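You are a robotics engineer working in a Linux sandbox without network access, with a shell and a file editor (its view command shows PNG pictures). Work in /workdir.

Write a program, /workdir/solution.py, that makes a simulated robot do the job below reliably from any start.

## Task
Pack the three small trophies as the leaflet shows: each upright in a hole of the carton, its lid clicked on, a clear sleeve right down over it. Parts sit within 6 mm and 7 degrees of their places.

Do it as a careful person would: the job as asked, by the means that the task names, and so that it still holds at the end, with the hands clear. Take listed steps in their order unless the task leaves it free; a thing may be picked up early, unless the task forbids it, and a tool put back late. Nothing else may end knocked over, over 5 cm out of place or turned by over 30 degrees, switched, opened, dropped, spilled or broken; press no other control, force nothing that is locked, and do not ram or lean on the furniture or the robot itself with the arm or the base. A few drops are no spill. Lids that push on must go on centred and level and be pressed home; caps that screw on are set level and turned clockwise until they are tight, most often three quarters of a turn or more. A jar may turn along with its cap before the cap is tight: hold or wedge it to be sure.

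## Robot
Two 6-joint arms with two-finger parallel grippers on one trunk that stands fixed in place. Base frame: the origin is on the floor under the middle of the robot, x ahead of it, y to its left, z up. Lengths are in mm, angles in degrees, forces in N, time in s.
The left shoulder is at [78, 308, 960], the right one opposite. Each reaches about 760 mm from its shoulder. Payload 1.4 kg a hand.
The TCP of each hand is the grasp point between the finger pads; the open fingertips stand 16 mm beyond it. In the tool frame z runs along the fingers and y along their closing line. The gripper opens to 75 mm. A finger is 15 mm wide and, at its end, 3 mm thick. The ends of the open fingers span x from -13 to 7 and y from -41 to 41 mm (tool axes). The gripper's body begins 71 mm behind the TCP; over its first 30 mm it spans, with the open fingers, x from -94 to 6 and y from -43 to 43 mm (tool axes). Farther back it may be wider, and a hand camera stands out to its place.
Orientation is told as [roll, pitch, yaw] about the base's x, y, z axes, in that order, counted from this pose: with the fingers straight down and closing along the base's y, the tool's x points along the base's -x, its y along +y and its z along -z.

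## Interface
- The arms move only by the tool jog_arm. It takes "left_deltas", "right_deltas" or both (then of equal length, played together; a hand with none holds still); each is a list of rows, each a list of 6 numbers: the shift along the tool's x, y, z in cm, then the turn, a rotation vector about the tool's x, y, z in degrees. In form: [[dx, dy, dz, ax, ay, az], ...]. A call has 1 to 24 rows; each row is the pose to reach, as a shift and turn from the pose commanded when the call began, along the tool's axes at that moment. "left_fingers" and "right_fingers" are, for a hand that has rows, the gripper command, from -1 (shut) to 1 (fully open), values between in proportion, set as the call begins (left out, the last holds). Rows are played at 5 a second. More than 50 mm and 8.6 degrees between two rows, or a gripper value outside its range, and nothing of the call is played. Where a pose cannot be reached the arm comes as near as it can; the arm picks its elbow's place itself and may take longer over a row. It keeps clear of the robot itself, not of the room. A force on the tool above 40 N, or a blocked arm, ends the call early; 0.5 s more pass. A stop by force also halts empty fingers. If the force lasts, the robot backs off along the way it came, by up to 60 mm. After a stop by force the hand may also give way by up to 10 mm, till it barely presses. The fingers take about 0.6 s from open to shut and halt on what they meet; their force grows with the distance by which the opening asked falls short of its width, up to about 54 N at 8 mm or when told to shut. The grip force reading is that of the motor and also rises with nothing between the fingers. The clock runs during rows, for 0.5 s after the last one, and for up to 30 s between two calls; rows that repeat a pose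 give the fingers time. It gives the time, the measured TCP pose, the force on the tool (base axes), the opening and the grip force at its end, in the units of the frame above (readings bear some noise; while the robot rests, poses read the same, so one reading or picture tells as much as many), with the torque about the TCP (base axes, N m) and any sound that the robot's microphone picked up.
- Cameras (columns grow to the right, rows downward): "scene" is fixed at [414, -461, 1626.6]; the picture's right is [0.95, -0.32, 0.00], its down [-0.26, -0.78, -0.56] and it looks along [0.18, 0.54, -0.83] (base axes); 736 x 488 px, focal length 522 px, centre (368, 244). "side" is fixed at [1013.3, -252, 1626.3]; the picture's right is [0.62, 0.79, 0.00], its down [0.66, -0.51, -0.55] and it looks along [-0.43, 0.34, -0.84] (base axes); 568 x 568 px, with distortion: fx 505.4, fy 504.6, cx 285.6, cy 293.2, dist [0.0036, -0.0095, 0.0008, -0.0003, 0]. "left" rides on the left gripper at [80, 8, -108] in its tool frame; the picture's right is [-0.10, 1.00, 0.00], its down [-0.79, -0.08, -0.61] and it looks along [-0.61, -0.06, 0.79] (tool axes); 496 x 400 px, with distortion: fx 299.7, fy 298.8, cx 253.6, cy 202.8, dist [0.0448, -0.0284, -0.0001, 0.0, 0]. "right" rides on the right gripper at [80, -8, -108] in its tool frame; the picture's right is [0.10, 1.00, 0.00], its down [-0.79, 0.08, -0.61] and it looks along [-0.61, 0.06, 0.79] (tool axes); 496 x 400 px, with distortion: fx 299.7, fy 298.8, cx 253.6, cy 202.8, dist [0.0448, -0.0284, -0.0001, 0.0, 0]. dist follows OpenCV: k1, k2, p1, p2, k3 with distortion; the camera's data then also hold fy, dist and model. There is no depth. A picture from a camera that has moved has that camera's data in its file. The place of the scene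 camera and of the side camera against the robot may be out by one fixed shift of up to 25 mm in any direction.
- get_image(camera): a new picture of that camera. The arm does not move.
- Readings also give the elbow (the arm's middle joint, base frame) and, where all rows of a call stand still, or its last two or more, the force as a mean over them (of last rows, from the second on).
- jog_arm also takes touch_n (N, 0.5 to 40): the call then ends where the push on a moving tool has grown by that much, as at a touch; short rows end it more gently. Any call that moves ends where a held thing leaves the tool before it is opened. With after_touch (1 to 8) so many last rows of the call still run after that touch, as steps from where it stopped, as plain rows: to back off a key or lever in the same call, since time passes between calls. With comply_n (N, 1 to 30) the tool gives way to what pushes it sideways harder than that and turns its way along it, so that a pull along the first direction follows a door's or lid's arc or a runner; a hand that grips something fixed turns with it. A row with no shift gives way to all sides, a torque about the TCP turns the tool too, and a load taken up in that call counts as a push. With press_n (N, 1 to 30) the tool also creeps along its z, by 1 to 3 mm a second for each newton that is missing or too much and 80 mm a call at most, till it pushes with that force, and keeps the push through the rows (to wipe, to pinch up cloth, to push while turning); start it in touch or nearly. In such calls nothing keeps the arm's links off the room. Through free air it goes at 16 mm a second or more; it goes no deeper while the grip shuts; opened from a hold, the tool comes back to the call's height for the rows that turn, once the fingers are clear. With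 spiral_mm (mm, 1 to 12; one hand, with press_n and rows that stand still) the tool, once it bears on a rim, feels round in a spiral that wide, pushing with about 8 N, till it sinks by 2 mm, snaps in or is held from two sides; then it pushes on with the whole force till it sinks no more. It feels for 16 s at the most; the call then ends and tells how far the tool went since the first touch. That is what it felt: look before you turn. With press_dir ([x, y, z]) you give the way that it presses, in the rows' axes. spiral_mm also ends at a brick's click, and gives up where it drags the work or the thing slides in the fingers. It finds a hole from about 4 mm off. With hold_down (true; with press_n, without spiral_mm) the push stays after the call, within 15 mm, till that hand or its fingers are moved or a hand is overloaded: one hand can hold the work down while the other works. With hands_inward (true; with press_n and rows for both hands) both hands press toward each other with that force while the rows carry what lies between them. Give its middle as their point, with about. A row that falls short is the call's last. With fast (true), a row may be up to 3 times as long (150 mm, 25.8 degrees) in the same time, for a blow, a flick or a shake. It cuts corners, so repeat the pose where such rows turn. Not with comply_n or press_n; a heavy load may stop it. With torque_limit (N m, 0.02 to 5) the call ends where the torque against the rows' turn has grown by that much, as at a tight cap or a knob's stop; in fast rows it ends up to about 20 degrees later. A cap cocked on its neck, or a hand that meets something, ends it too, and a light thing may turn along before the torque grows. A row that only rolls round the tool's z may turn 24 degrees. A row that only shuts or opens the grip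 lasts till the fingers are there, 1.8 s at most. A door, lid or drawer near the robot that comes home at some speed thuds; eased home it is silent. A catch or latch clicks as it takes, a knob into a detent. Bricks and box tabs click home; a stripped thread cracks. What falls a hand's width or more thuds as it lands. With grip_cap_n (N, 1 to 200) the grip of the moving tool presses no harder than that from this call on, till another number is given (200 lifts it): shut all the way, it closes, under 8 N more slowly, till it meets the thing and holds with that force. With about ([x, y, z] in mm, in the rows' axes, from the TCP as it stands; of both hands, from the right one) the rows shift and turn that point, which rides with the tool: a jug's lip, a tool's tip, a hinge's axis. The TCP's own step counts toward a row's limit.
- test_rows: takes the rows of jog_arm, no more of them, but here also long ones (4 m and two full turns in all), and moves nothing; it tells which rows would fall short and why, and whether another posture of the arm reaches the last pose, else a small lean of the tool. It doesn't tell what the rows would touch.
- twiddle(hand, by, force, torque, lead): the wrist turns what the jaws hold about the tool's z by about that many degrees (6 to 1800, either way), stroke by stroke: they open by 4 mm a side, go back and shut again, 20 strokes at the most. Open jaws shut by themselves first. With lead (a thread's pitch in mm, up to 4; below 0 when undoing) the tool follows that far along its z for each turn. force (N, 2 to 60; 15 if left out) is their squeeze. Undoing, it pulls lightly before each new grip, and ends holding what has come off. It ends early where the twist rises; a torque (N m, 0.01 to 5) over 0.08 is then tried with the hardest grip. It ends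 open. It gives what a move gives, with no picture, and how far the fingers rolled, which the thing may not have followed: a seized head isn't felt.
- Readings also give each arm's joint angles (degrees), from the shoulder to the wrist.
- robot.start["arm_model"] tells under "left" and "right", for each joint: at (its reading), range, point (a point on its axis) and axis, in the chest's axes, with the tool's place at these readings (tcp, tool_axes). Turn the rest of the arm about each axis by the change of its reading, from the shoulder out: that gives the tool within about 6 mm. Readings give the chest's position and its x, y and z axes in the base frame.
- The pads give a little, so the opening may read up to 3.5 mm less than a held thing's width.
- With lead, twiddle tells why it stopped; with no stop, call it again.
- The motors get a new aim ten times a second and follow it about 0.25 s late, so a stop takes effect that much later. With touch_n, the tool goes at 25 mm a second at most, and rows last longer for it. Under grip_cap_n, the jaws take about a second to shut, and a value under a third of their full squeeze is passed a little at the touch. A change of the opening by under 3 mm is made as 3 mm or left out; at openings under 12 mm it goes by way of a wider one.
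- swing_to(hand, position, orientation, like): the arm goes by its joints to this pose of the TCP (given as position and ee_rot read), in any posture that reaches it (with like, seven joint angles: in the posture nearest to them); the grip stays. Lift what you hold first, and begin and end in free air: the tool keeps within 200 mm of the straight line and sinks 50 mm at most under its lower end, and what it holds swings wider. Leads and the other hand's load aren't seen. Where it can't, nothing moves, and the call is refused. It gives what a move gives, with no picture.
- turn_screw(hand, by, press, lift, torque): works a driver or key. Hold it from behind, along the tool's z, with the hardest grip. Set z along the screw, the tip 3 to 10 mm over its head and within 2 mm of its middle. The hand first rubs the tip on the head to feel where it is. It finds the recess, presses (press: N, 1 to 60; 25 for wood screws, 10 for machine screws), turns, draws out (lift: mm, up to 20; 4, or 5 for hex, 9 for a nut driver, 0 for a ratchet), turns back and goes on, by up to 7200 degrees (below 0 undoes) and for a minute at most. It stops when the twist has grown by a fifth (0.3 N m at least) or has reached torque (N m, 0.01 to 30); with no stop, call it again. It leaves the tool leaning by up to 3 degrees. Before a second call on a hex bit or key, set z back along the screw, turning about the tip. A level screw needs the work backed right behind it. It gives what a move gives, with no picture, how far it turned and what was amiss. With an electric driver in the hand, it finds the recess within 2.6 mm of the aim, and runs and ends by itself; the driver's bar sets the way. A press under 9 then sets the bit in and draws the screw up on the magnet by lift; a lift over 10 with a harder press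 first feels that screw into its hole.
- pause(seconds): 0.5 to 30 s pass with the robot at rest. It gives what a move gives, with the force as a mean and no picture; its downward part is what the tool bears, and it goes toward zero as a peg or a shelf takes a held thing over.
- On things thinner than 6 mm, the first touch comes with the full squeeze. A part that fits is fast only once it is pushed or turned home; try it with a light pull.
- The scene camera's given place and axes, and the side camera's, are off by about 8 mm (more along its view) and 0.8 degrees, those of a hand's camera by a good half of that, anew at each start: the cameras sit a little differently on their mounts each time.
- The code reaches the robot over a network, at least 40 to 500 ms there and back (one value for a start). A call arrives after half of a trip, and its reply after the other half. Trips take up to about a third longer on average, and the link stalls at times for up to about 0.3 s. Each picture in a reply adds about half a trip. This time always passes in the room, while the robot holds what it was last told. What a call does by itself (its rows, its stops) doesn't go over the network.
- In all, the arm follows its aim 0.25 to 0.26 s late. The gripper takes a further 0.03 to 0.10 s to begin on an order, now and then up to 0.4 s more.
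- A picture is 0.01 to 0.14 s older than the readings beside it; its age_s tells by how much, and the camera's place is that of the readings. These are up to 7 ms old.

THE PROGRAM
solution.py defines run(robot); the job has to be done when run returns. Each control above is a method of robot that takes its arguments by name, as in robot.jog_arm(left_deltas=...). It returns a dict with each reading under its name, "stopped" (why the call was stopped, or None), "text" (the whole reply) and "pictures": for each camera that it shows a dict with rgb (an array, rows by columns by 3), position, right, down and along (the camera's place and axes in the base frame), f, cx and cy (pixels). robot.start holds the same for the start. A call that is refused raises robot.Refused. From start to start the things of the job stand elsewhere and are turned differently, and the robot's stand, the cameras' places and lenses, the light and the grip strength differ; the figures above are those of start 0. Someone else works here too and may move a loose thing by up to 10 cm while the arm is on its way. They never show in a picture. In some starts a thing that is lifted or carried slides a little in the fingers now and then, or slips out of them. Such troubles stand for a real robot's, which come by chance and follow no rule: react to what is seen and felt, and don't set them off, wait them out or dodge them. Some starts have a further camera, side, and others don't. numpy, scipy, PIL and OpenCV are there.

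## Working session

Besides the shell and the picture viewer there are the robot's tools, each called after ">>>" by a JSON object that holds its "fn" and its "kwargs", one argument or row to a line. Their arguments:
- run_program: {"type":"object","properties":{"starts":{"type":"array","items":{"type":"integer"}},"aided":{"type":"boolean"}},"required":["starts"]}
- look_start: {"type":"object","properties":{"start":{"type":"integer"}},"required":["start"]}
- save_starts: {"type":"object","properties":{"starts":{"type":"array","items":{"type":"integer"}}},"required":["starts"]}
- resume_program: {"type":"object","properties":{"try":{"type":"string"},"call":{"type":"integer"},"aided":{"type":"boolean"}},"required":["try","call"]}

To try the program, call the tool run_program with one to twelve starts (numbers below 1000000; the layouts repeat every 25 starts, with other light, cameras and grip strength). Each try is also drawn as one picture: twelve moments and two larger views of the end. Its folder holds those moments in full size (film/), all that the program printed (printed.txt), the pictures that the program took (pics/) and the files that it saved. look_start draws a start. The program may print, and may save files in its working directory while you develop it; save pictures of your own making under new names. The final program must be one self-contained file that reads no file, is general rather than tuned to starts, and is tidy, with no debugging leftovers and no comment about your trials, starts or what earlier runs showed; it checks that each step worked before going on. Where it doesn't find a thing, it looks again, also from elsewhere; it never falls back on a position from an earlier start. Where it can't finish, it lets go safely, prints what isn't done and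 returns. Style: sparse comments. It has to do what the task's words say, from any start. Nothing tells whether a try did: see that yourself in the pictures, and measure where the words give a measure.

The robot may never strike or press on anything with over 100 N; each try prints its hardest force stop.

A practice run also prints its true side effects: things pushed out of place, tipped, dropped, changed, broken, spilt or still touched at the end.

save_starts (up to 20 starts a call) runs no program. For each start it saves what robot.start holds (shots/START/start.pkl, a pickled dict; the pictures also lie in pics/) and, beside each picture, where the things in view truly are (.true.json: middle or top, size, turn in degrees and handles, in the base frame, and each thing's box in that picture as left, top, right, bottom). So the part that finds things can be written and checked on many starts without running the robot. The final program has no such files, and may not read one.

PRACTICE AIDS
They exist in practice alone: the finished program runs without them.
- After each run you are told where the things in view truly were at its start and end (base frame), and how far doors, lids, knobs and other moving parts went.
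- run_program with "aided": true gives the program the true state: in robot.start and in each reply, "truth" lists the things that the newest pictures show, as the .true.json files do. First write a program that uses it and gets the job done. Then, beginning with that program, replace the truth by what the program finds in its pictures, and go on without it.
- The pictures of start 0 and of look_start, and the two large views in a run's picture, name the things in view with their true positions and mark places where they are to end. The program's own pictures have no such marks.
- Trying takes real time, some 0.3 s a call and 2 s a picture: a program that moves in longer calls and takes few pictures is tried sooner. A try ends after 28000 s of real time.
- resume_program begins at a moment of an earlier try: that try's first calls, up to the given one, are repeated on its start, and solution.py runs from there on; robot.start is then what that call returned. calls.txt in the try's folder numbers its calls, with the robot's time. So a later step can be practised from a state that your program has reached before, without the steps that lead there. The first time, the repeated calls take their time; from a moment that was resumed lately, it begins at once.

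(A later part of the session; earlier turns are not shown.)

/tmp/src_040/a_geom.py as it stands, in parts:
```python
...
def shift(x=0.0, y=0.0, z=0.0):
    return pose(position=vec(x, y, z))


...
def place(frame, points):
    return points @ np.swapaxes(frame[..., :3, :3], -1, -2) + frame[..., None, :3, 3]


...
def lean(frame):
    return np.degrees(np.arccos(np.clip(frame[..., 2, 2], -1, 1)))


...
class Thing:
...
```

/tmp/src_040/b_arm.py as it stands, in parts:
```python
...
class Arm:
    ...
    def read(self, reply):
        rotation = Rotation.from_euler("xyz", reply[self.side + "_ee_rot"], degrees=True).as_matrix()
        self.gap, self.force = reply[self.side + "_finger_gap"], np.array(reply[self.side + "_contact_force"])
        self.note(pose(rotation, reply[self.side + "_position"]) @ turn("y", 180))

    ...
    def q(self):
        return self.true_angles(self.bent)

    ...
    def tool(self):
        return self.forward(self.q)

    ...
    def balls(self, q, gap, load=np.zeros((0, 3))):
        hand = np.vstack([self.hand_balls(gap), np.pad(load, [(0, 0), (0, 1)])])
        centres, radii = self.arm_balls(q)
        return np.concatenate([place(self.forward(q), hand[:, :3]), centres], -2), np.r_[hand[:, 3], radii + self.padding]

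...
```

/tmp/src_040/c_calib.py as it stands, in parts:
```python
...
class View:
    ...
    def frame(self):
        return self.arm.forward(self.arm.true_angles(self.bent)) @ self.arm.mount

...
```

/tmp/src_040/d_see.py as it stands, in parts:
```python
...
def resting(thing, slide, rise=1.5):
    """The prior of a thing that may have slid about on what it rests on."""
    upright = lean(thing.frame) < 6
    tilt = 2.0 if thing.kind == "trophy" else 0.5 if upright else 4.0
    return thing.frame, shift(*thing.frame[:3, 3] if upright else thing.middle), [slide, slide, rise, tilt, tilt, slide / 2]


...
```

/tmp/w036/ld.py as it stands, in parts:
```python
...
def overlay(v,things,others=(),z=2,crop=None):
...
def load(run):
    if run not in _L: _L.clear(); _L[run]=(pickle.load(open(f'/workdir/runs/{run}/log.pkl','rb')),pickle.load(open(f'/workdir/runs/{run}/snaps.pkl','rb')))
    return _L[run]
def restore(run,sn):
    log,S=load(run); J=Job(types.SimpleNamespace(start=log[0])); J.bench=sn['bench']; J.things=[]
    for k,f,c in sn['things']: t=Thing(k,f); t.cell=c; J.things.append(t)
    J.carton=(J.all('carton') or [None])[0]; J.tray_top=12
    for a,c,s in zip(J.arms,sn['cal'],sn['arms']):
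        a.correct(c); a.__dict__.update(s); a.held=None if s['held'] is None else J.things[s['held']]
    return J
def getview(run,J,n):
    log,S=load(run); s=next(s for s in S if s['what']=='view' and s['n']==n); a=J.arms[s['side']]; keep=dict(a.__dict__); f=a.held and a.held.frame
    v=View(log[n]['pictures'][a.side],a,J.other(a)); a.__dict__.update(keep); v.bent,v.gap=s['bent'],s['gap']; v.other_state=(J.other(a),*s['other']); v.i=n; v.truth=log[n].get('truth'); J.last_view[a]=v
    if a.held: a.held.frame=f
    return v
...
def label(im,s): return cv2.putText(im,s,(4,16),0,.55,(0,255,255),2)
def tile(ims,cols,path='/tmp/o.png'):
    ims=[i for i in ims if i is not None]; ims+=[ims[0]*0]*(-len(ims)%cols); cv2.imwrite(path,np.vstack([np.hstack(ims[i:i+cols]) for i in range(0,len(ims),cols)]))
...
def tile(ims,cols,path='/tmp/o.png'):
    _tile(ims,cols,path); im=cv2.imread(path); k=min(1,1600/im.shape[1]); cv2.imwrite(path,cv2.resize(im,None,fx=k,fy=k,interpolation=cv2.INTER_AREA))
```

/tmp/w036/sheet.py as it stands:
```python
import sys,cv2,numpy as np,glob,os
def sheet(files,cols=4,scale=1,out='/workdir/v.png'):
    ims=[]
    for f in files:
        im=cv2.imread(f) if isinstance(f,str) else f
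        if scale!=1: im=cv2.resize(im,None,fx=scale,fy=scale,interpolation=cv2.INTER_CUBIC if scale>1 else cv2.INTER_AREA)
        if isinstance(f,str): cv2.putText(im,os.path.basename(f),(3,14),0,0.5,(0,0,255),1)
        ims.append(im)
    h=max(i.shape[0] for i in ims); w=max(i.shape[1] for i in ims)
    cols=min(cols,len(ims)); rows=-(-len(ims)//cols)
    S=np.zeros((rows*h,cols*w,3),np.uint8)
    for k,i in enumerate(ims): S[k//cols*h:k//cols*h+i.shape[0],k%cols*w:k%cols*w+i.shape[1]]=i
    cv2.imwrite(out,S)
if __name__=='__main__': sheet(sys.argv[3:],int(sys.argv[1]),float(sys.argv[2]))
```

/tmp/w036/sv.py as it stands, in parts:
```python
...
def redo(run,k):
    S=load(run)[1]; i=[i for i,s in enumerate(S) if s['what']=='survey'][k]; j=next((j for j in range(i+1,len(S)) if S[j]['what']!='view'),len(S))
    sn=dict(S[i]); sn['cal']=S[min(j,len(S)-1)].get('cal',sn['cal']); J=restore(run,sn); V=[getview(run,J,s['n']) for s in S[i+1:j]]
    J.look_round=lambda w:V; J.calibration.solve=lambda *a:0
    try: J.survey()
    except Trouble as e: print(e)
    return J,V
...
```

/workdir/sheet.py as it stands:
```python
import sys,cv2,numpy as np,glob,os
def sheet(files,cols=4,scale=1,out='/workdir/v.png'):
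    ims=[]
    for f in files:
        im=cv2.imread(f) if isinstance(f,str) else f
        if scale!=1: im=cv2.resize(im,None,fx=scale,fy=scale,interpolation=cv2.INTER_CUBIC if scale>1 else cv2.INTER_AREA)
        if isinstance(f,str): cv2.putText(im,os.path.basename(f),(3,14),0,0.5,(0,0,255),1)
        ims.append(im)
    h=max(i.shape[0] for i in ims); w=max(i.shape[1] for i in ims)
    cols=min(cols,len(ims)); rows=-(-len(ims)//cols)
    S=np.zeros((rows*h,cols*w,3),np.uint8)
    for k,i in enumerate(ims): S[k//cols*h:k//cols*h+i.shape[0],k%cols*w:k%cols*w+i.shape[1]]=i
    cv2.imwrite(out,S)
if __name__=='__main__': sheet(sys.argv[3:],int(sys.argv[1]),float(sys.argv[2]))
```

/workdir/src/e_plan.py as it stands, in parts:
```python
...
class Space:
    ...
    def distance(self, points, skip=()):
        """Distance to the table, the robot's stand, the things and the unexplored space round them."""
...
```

View /tmp/o.png

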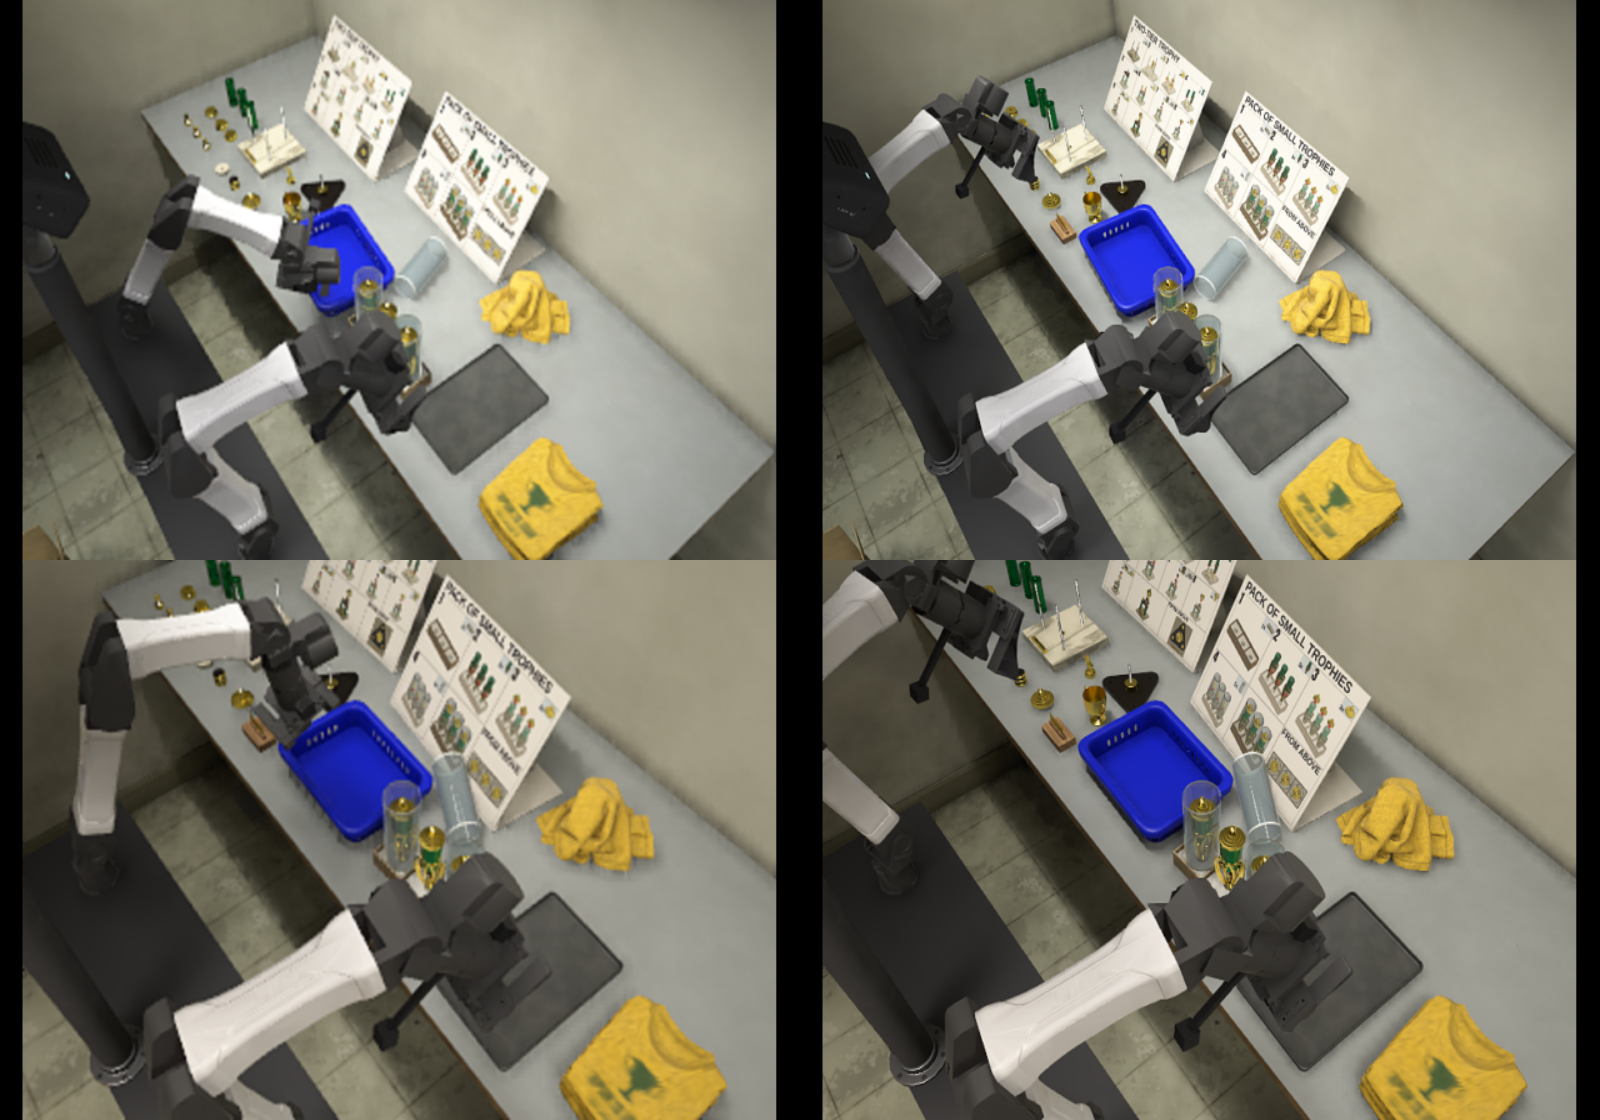

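```bash
cd /workdir && export OMP_NUM_THREADS=1; grep -B22 "held up" runs/041_start311/log.txt | sed 's/  */ /g' | cut -c1-200; grep -A45 "held up" runs/041_start311/log.txt | grep -v "#" | sed 's/  */ /g' | cut -c1-200;  grep -m1 -A45 "== survey" runs/041_start311/log.txt | grep -v "#" | sed 's/  */ /g' | cut -c1-200; cat > /tmp/t4.py <<'E'
exec(open('/workdir/ld.py').read())
run,n,side=sys.argv[1],int(sys.argv[2]),int(sys.argv[3]); log,S=load(run)
sn=[s for s in S if s['what']=='track' and s['n']<n][-1]; J=restore(run,sn); a=J.arms[side]
for k in range(sn['n']+1,n+1):
    a.read(log[k]); P,R=a.balls(a.q,a.gap)
    print(k,a.q.round(1),a.tool[:3,3].round(1),(a.aim-a.motor).round(1)*0,log[k][a.side+'_contact_force'],log[k][a.side+'_wrist_torque'])
    for t in J.things:
        d=t.distance(P)-R; i=d.argmin()
        if d[i]<25: print('    ',t.kind,t.frame[:3,3].round(),d[i].round(1),i,len(P),place(inv(a.tool),P[i:i+1])[0].round())
ims=[label(overlay(getview(run,J,i),J.things,J.things,2),str(i)) for i in sn['views']]; tile(ims,2)
E
python3 /tmp/t4.py 041_start311 240 1
```

```text
 #228 t=440.2 r 13 {'right_fingers': 1.0} p [388.8, -116.2, 902.9] F [2.4, -0.4, -0.3] gap 74.8 0.2 
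 #229 pic right
 #230 pic left
 track#230 trophy1 [554.2 -50.8 753.5] ax[-0. -0. 1.] m0.83 n117 e7.2 moved [ 0.4 -0.2 0.2] 0.6deg 0.4s
 track#230 carton [553.7 -50.7 751.1] ax[-0.01 0. 1. ] m0.63 n227 e6.2 moved [-0.2 -0.2 0.8] 0.1deg 0.4s
 seated? trophy 1 [ 0.1 0.5 -0.6] 0.7 True
== advance lid #230 t=None
 #231 t=447.7 l 17 p [355.3, 366.8, 1121.6] F [2.2, 0.3, 1.7] gap 62.8 0.0 
== grasp right lid [ 678. -248.1 756.3] ax[-0. 0. 1.] m0.54 n542 e8.8 h37 tilt 54 q [ 8.03 55.81 81.01 -9.72 104.03 10.15]
 #232 t=450.9 r 11 {'right_fingers': -0.09} p [642.8, -239.8, 835.9] F [-7.9, -1.3, -0.4] gap 34.8 0.1 
 #233 pic right
 #234 t=453.1 r 5 {'right_fingers': -0.09} p [632.0, -236.6, 830.2] F [9.1, 1.5, -3.6] gap 34.8 0.0 
 #235 pic right
 track#235 lid [ 677.4 -248.2 755.7] ax[-0.01 0.01 1. ] m0.54 n168 e5.0 moved [-0.5 -0.1 -0.6] 0.5deg 0.2s
 #236 t=455.3 r 4 p [651.3, -241.7, 813.6] F [-5.0, -0.4, 2.4] gap 34.8 0.1 
 #237 t=456.3 r 1 p [652.5, -241.8, 815.8] F [3.6, 0.6, -0.7] gap 34.8 0.2 
 # settle 1 [-0.1 0.8 -2. ] -> [ 1.1 0.6 -0.1]
 #238 t=457.9 r 4 p [677.5, -242.1, 814.0] F [-2.9, 0.7, 3.2] gap 34.8 0.1 
 #239 t=458.9 r 1 p [679.7, -243.5, 814.7] F [-0.4, 0.2, 5.2] gap 34.8 0.0 
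 #240 t=459.9 r 1 p [680.9, -244.0, 815.6] F [6.5, 2.6, 7.2] gap 34.8 0.1 
 # settle 2 [ 6.2 3.9 12.2] -> [ 9.7 2.1 13.4]
 #241 t=461.2 r 3 p [683.7, -243.2, 821.1] F [-4.2, 0.3, 0.5] gap 34.8 0.1 
Trying again: the right arm was held up.
Trying again: the right arm was held up.
== survey (False,) {}
 seated? trophy 2 [-1. 0.2 -0. ] 0.3 True
 seated? trophy 1 [-0.3 -0.3 0. ] 0.5 True
 seated? trophy 0 [-1.7 0.2 -0.1] 0.2 True
 crate [603.3 252.8 749.1] ax[-0. 0.01 1. ] m0.90 n226 e6.0
 carton [554.7 -52.3 749.6] ax[-0. 0. 1.] m0.65 n598 e10.4
 trophy2 [ 557.8 -132.3 752.7] ax[0. 0. 1.] m0.71 n309 e9.7
 trophy1 [554.4 -52. 752.7] ax[0. 0.01 1. ] m0.65 n309 e8.6
 trophy0 [552. 30.3 752.5] ax[0. 0. 1.] m0.61 n264 e7.3
 sleeve [ 480.5 -327.2 753.5] ax[-0. 0. 1.] m0.49 n523 e7.7
 sleeve [ 683.7 -340.6 754.6] ax[-0. 0. 1.] m0.38 n577 e5.5
 sleeve [ 582.9 -333.9 754. ] ax[-0.01 -0. 1. ] m0.38 n510 e5.1
 lid [ 588.5 -243. 756.5] ax[-0.06 0.07 1. ] m0.62 n260 e7.4
 lid [ 678.3 -248.3 756.1] ax[-0.01 0.01 1. ] m0.48 n295 e5.5
 lid [ 493.6 -235.4 752.5] ax[0. 0. 1.] m0.41 n302 e4.3
 cal [ 0.88 -0.64 -0.2 6. -1.02 1.3 ] [ 1.82 -6.99 -4.75 0.47 -0.06 -0.12] [-0.55 -0.32 1.09 0.16 -0.03 0.36]
 cal [ 0. -0.64 0. 2.43 0.49 -1.06] [ 2.72 -0.39 7.66 0.4 -0.37 -0.16] [-2.22 -0.04 2.37 -0.18 -0.06 -0.06]
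== grasp right lid [ 493.6 -235.4 752.5] ax[0. 0. 1.] m0.41 n302 e4.3 h37 tilt 51 q [ 12.87 28.67 133.61 -31.85 104. 11.6 ]
== survey (False,) {}
 crate [603. 253.4 748.8] ax[-0. 0. 1.] m0.84 n242 e5.4
 carton [554.5 -51.7 749.2] ax[-0. 0. 1.] m0.57 n1946 e15.5
 trophy [533.5 339. 765.4] ax[ 0.99 -0.06 0.08] m0.56 n445 e8.4
 trophy [677.6 249.2 765.5] ax[-0.99 0.06 0.08] m0.53 n487 e8.1
 trophy [524.3 176.5 764.8] ax[ 0.99 -0.06 0.09] m0.52 n306 e6.2
 sleeve [ 683.2 -340.2 754.5] ax[-0. 0. 1.] m0.40 n788 e7.2
 sleeve [ 479.6 -328.8 753.4] ax[-0. 0. 1.] m0.41 n553 e6.0
 sleeve [ 582. -334. 753.5] ax[-0. -0. 1.] m0.37 n655 e5.6
 lid [ 678. -248.1 756.3] ax[-0. 0. 1.] m0.54 n542 e8.8
 lid [ 588. -243.3 755.8] ax[-0.06 0.07 1. ] m0.45 n517 e6.5
 lid [586.2 338.1 763.3] ax[ 0.19 -0.25 0.95] m0.35 n258 e3.1
 cal [ 0.88 -0.64 -0.2 6. -1.02 1.3 ] [ 1.82 -6.99 -4.75 0.47 -0.06 -0.12] [-0.55 -0.32 1.09 0.16 -0.03 0.36]
236 [  8.8  50.4  88.6 -11.9 104.5  10.6] [ 650.4 -242.8  804.8] [ 0. -0.  0. -0.  0.  0.] [-5.0, -0.4, 2.4] [-0.01, 0.11, -0.06]
     sleeve [ 582. -334.  753.] 21.6 90 112 [ -6. -31. -76.]
     lid [ 678. -248.  756.] 14.0 74 112 [ -4. -18.  17.]
237 [  8.8  50.3  88.7 -12.3 104.6  10.4] [ 651.7 -243.   806.7] [ 0. -0.  0.  0.  0.  0.] [3.6, 0.6, -0.7] [0.02, -0.04, -0.03]
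     sleeve [ 582. -334.  753.] 21.6 90 112 [ -6. -31. -76.]
     lid [ 678. -248.  756.] 14.2 74 112 [ -4. -18.  17.]
238 [  8.3  55.   80.9 -10.7 104.1  10.3] [ 676.9 -243.   804.6] [ 0. -0.  0. -0.  0.  0.] [-2.9, 0.7, 3.2] [0.03, 0.46, -0.1]
     sleeve [ 683. -340.  755.] 20.7 17 112 [-79. -40. -55.]
     lid [ 678. -248.  756.] 8.3 72 112 [  6. -18.  17.]
239 [  8.2  55.2  80.9 -11.6 104.1  10.2] [ 679.1 -244.3  805.1] [ 0. -0.  0. -0.  0.  0.] [-0.4, 0.2, 5.2] [0.03, 0.63, -0.08]
     sleeve [ 683. -340.  755.] 19.3 17 112 [-79. -40. -55.]
     lid [ 678. -248.  756.] 9.2 60 112 [  6. -18.   0.]
240 [  8.1  55.2  81.5 -13.  103.8  10. ] [ 680.4 -244.9  805.8] [ 0. -0.  0.  0.  0.  0.] [6.5, 2.6, 7.2] [0.1, 1.22, -0.18]
     sleeve [ 683. -340.  755.] 18.5 17 112 [-79. -40. -55.]
     lid [ 678. -248.  756.] 9.7 60 112 [  6. -18.  -0.]
```

View /tmp/o.png

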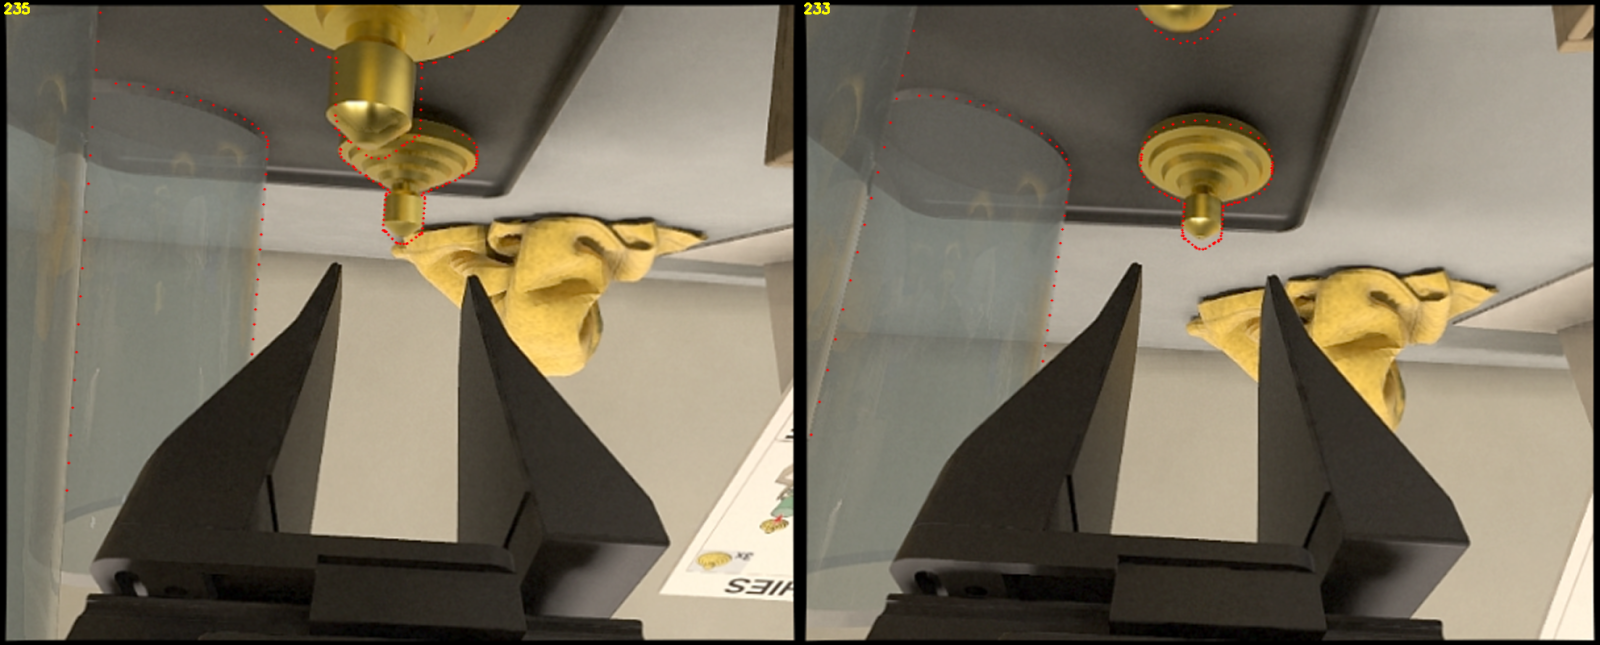

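```bash
cd /workdir && export OMP_NUM_THREADS=1; cat > /tmp/t5.py <<'E'
exec(open('/workdir/ld.py').read())
run='041_start311'; log,S=load(run)
sn=[s for s in S if s['what']=='track' and s['n']<240][-1]; J=restore(run,sn); a=J.arms[1]
for t in J.things: print(t.kind,t.frame[:3,3].round())
for k in range(236,241):
    a.read(log[k]); print(k,a.tool[:3,3].round(),(a.tool@a.mount)[:3,3].round(),place(a.tool,np.array([[87,-9,-117.]])).round(), a.tool[:3,2])
E
python3 /tmp/t5.py; grep -n "== survey" runs/041_start311/log.txt | head; cat sv2.py; grep -E "^    lid |== survey|== adv" runs/041_start311/log.txt | head -16
```

```text
crate [603. 253. 749.]
carton [554. -51. 751.]
trophy [ 556. -132.  755.]
trophy [550.  30. 754.]
trophy [554. -51. 753.]
sleeve [ 683. -340.  755.]
sleeve [ 480. -329.  753.]
sleeve [ 582. -334.  753.]
lid [ 678. -248.  756.]
lid [ 588. -243.  756.]
lid [586. 338. 763.]
236 [ 650. -243.  805.] [ 526. -228.  803.] [[ 505. -229.  803.]] [ 0.8  -0.13 -0.58]
237 [ 652. -243.  807.] [ 527. -228.  804.] [[ 506. -229.  803.]] [ 0.81 -0.13 -0.58]
238 [ 677. -243.  805.] [ 552. -228.  799.] [[ 532. -229.  798.]] [ 0.82 -0.13 -0.56]
239 [ 679. -244.  805.] [ 555. -229.  798.] [[ 534. -230.  797.]] [ 0.83 -0.13 -0.55]
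240 [ 680. -245.  806.] [ 556. -230.  797.] [[ 535. -231.  795.]] [ 0.83 -0.12 -0.54]
28:== survey (False,) {}
343:== survey (False,) {}
690:== survey (False,) {}
729:== survey (True,) {}
768:== survey (True,) {}
894:== survey (False,) {}
939:== survey (True,) {}
981:== survey (True,) {}
1129:== survey (False,) {}
1173:== survey (True,) {}
__name__0=__name__; __name__='x'
exec(open('sv.py').read())
__name__=__name__0
LOG=[]
_locate=locate
def locate(t,*a,**k):
    _locate(t,*a,**k); LOG.append(t)
def two(run):
    out=[]
    for k in range(sum(s['what']=='survey' for s in load(run)[1])):
        LOG.clear(); J,V=redo(run,k); line=f'{run[9:]}.{k} {len(V)}v'
        for kind in PARTS:
            T=sorted([t for t in LOG if t.kind==kind],key=lambda t:-t.evidence); D=[]
            for t in T:
                if all(norm(t.middle-d.middle)>25 for d in D): D.append(t)
            line+=f' |{kind[0]} '+' '.join(f'{t.evidence:.1f}'+('' if t in J.things else '-')+('L' if (lean(t.frame)>30)!=(kind=="trophy") else '') for t in D[:5])
        out.append(line)
    return out
if __name__=='__main__':
    runs=[os.path.basename(p) for a in sys.argv[1:] for p in sorted(glob.glob(f'runs/{a}*'))]
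    print('\n'.join(sum(Pool(2).map(two,runs,1),[])))
== survey (False,) {}
    lid [ 678.  -248.1  756.3] ax[-0.  0.  1.] m0.54 n542 e8.8
    lid [ 588.  -243.3  755.8] ax[-0.06  0.07  1.  ] m0.45 n517 e6.5
    lid [586.2 338.1 763.3] ax[ 0.19 -0.25  0.95] m0.35 n258 e3.1
== advance trophy #59 t=116.4
== advance trophy #70 t=162.8
== advance trophy #104 t=None
== advance trophy #115 t=239.7
== advance trophy #131 t=269.2
== advance trophy #163 t=None
== advance trophy #173 t=337.3
== advance trophy #185 t=366.0
== advance trophy #197 t=394.2
== advance lid #230 t=None
== survey (False,) {}
    lid [ 588.5 -243.   756.5] ax[-0.06  0.07  1.  ] m0.62 n260 e7.4
```

```bash
cd /workdir && export OMP_NUM_THREADS=1; cat sv.py | head -30; cat > /tmp/t6.py <<'E'
__name__='x'
exec(open('/workdir/sv.py').read())
LOG=[]; _locate=locate
def locate(t,*a,**k):
    f=t.frame; _locate(t,*a,**k)
    if t.kind=='lid': print(f[:3,3].round(),'->',t.frame[:3,3].round(),lean(t.frame).round(),round(t.match,2),t.seen,round(t.evidence,1))
J,V=redo('041_start311',0)
t=Thing('lid',shift(498,-238,755)); _locate(t,V,resting(t,8,3),J.things); print(t.frame[:3,3],t.match,t.seen,t.evidence)
tile([overlay(v,[t],J.things,1) for v in V],4)
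E
python3 /tmp/t6.py
```

```text
# sv.py runs : redo all logged surveys
exec(open('ld.py').read())
from multiprocessing import Pool
def redo(run,k):
    S=load(run)[1]; i=[i for i,s in enumerate(S) if s['what']=='survey'][k]; j=next((j for j in range(i+1,len(S)) if S[j]['what']!='view'),len(S))
    sn=dict(S[i]); sn['cal']=S[min(j,len(S)-1)].get('cal',sn['cal']); J=restore(run,sn); V=[getview(run,J,s['n']) for s in S[i+1:j]]
    J.look_round=lambda w:V; J.calibration.solve=lambda *a:0
    try: J.survey()
    except Trouble as e: print(e)
    return J,V
def one(run):
    out=[]
    for k in range(sum(s['what']=='survey' for s in load(run)[1])):
        J,V=redo(run,k); T=[(KIND.get(u['name']),np.array(u['centre'])) for v in V for u in v.truth or []]
        bad=lambda t:'' if t.seen==0 or not T or any(k==t.kind and norm(c-t.middle)<30 for k,c in T) else '!'
        out.append(f'{run[9:]}.{k} {len(V)}v '+' '.join(f'{t.kind[:2]}{t.evidence:.1f}{bad(t)}' if t.seen else t.kind[:2] for t in J.things[1:])+('' if len(J.things)==11 else ' MISSING'))
    return out
if __name__=='__main__':
    runs=[os.path.basename(p) for a in sys.argv[1:] for p in sorted(glob.glob(f'runs/{a}*'))]
    print('\n'.join(sum(Pool(2).map(one,runs,1),[])))
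[ 679. -248.  757.] -> [ 678. -248.  756.] 0.0 0.53 543 8.7
[ 589. -243.  756.] -> [ 587. -243.  756.] 0.0 0.44 528 6.4
[ 499. -238.  753.] -> [ 498. -236.  753.] 0.0 0.3 249 2.2
[ 498. -236.  753.] -> [ 498. -237.  754.] 0.0 0.32 247 2.5
[ 498. -237.  754.] -> [ 498. -237.  754.] 0.0 0.32 246 2.5
[ 498. -235.  752.] -> [ 498. -236.  753.] 0.0 0.3 245 2.2
[ 498. -236.  753.] -> [ 498. -236.  754.] 0.0 0.31 249 2.3
[ 498. -236.  754.] -> [ 498. -237.  754.] 0.0 0.32 246 2.5
[ 591. -241.  752.] -> [ 587. -243.  756.] 0.0 0.44 524 6.5
[ 681. -246.  752.] -> [ 679. -249.  754.] 0.0 0.51 548 8.3
[839. -98. 752.] -> [ 848. -100.  751.] 0.0 0.15 841 -0.2
[ 824. -161.  752.] -> [ 826. -162.  753.] 0.0 0.14 706 -0.6
[ 672. -447.  752.] -> [ 672. -448.  753.] 0.0 0.12 166 -0.5
[ 624. -450.  752.] -> [ 625. -447.  753.] 0.0 0.13 171 -0.4
[ 579. -238.  774.] -> [ 580. -243.  764.] 114.0 0.26 451 2.2
[ 580. -243.  764.] -> [ 580. -243.  765.] 109.0 0.27 479 2.4
[ 580. -243.  765.] -> [ 580. -242.  765.] 109.0 0.27 476 2.4
[ 828. -116.  774.] -> [ 822. -123.  775.] 124.0 0.19 734 0.9
[ 666. -240.  774.] -> [ 667. -247.  771.] 115.0 0.31 415 3.1
[ 492. -230.  774.] -> [ 488. -236.  765.] 112.0 0.29 256 2.2
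[ 488. -236.  765.] -> [ 488. -237.  765.] 111.0 0.28 267 2.0
[ 488. -237.  765.] -> [ 488. -237.  765.] 110.0 0.28 268 1.9
[ 824. -183.  774.] -> [ 824. -164.  771.] 136.0 0.17 617 0.3
[ 825. -142.  774.] -> [ 814. -150.  779.] 126.0 0.17 654 0.3
[ 673. -463.  774.] -> [ 664. -468.  788.] 125.0 0.21 143 0.6
[ 498. -235.  759.] -> [ 497. -237.  758.] 25.0 0.31 254 2.4
[ 497. -237.  758.] -> [ 496. -238.  758.] 24.0 0.3 254 2.3
[ 496. -238.  758.] -> [ 496. -238.  758.] 24.0 0.31 254 2.3
[ 675. -245.  759.] -> [ 679. -249.  755.] 5.0 0.52 531 8.4
[ 588. -240.  759.] -> [ 588. -243.  756.] 5.0 0.45 517 6.5
[ 830. -164.  759.] -> [ 828. -164.  761.] 25.0 0.18 582 0.6
[ 839. -101.  759.] -> [ 851. -101.  758.] 25.0 0.2 710 1.1
[ 851. -101.  758.] -> [ 851. -100.  757.] 26.0 0.2 707 1.0
[ 567. -453.  759.] -> [ 555. -466.  766.] 27.0 0.12 105 -0.4
[ 672. -459.  759.] -> [ 685. -464.  771.] 31.0 0.14 117 -0.2
[ 492. -244.  775.] -> [ 497. -237.  756.] 0.0 0.29 249 2.0
[ 497. -237.  756.] -> [ 497. -237.  756.] 0.0 0.28 248 1.9
[ 497. -237.  756.] -> [ 497. -237.  755.] 0.0 0.28 248 2.0
[ 581. -249.  775.] -> [ 587. -243.  757.] 0.0 0.44 526 6.5
[ 662. -251.  775.] -> [ 678. -248.  756.] 0.0 0.54 542 8.8
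[ 830. -110.  775.] -> [ 847. -100.  752.] 0.0 0.16 842 0.1
[ 795. -144.  775.] -> [ 788. -135.  793.] 0.0 0.11 886 -1.5
[ 823. -170.  775.] -> [ 826. -163.  753.] 1.0 0.14 704 -0.5
[ 657. -458.  775.] -> [ 662. -465.  783.] 0.0 0.19 139 0.4
[ 479. -246.  799.] -> [ 483. -246.  781.] 125.0 0.16 219 0.1
[ 655. -462.  799.] -> [ 661. -468.  792.] 125.0 0.22 150 0.7
[ 568. -254.  799.] -> [ 576. -248.  772.] 112.0 0.22 465 1.4
[ 576. -248.  772.] -> [ 577. -248.  771.] 111.0 0.24 476 1.7
[ 577. -248.  771.] -> [ 577. -247.  771.] 110.0 0.23 490 1.4
[ 556. -462.  799.] -> [ 564. -466.  785.] 123.0 0.15 164 -0.2
[ 845. -137.  799.] -> [ 841. -117.  777.] 118.0 0.15 805 -0.4
[ 835. -213.  799.] -> [ 822. -198.  774.] 123.0 0.12 699 -1.0
[ 601. -461.  799.] -> [ 594. -465.  789.] 123.0 0.13 145 -0.3
[590. 330. 752.] -> [577. 335. 751.] 0.0 0.15 181 -0.1
[ 570. -447.  752.] -> [ 562. -450.  756.] 0.0 0.07 112 -0.9
[ 591. -448.  752.] -> [ 590. -450.  752.] 0.0 0.05 78 -0.9
[634. 253. 752.] -> [630. 253. 754.] 0.0 0.29 174 1.7
[630. 253. 754.] -> [629. 253. 755.] 0.0 0.32 164 2.0
[629. 253. 755.] -> [628. 254. 756.] 0.0 0.31 163 1.9
[ 455. -359.  752.] -> [ 454. -358.  753.] 0.0 0.1 137 -0.7
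[ 346. -374.  752.] -> [ 347. -376.  753.] 0.0 0.04 220 -1.8
[829.  40. 752.] -> [842.  46. 757.] 0.0 0.09 620 -1.7
[539. 327. 752.] -> [540. 322. 746.] 0.0 0.13 192 -0.4
[ 530. -366.  752.] -> [ 528. -364.  752.] 0.0 0.06 213 -1.5
[ 460. -212.  752.] -> [ 497. -236.  755.] 0.0 0.29 249 2.1
[ 497. -236.  755.] -> [ 497. -237.  755.] 0.0 0.3 250 2.2
[ 497. -237.  755.] -> [ 497. -237.  755.] 0.0 0.29 250 2.1
[618. 185. 752.] -> [614. 176. 753.] 0.0 0.34 24 0.7
[572. 178. 752.] -> [579. 176. 754.] 0.0 0.25 149 1.1
[579. 176. 754.] -> [578. 176. 753.] 0.0 0.24 169 1.0
[578. 176. 753.] -> [578. 176. 754.] 0.0 0.24 166 1.0
[ 709. -377.  752.] -> [ 710. -375.  752.] 0.0 0.07 119 -1.0
[ 596. -464.  774.] -> [ 595. -463.  776.] 123.0 0.06 137 -1.2
[ 647. -464.  774.] -> [ 661. -461.  774.] 120.0 0.16 210 0.0
[551. 332. 774.] -> [556. 329. 773.] 123.0 0.1 211 -0.9
[606. 193. 774.] -> [609. 191. 773.] 123.0 0.14 178 -0.3
[581. 276. 774.] -> [582. 279. 777.] 123.0 0.11 224 -0.8
[665. 241. 774.] -> [667. 240. 771.] 123.0 0.08 170 -1.1
[625. 271. 774.] -> [611. 266. 774.] 125.0 0.21 147 0.7
[558. 163. 774.] -> [568. 169. 784.] 124.0 0.18 148 0.2
[ 386. -319.  774.] -> [ 387. -320.  775.] 123.0 0.04 197 -1.7
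[816.  39. 774.] -> [811.  46. 805.] 123.0 0.18 534 0.4
[825.  89. 774.] -> [813.  77. 806.] 125.0 0.12 516 -1.0
[ 411. -375.  774.] -> [ 411. -375.  774.] 123.0 0.03 270 -2.1
[ 693. -399.  774.] -> [ 691. -402.  774.] 123.0 0.04 219 -1.8
[ 630. -456.  759.] -> [ 631. -457.  760.] 25.0 0.1 141 -0.7
[581. 328. 759.] -> [582. 321. 759.] 25.0 0.18 231 0.3
[634. 253. 759.] -> [629. 252. 761.] 25.0 0.15 253 -0.1
[542. 330. 759.] -> [558. 327. 753.] 29.0 0.14 258 -0.3
[ 455. -359.  759.] -> [ 454. -357.  762.] 25.0 0.08 141 -1.0
[820.  35. 759.] -> [800.  35. 779.] 20.0 0.17 466 0.1
[546. 186. 759.] -> [559. 188. 772.] 27.0 0.17 286 0.1
[542. 165. 759.] -> [546. 167. 759.] 26.0 0.14 223 -0.3
[597. 297. 759.] -> [616. 296. 754.] 18.0 0.27 155 1.3
[616. 296. 754.] -> [616. 296. 754.] 18.0 0.27 160 1.4
[616. 296. 754.] -> [617. 296. 754.] 17.0 0.27 163 1.4
[828.  79. 759.] -> [813.  85. 765.] 24.0 0.1 424 -1.3
[552. 353. 759.] -> [583. 340. 760.] 21.0 0.34 237 2.8
[583. 340. 760.] -> [586. 338. 763.] 18.0 0.34 263 2.9
[586. 338. 763.] -> [586. 338. 763.] 18.0 0.35 258 3.1
[ 457. -221.  759.] -> [ 486. -229.  755.] 24.0 0.21 283 0.9
[569. 178. 759.] -> [578. 179. 771.] 27.0 0.25 236 1.4
[578. 179. 771.] -> [579. 180. 772.] 28.0 0.25 233 1.4
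[579. 180. 772.] -> [579. 180. 771.] 28.0 0.26 232 1.5
[ 497.31 -236.96  755.14] 0.289603733186673 246 2.0327551262650627
```

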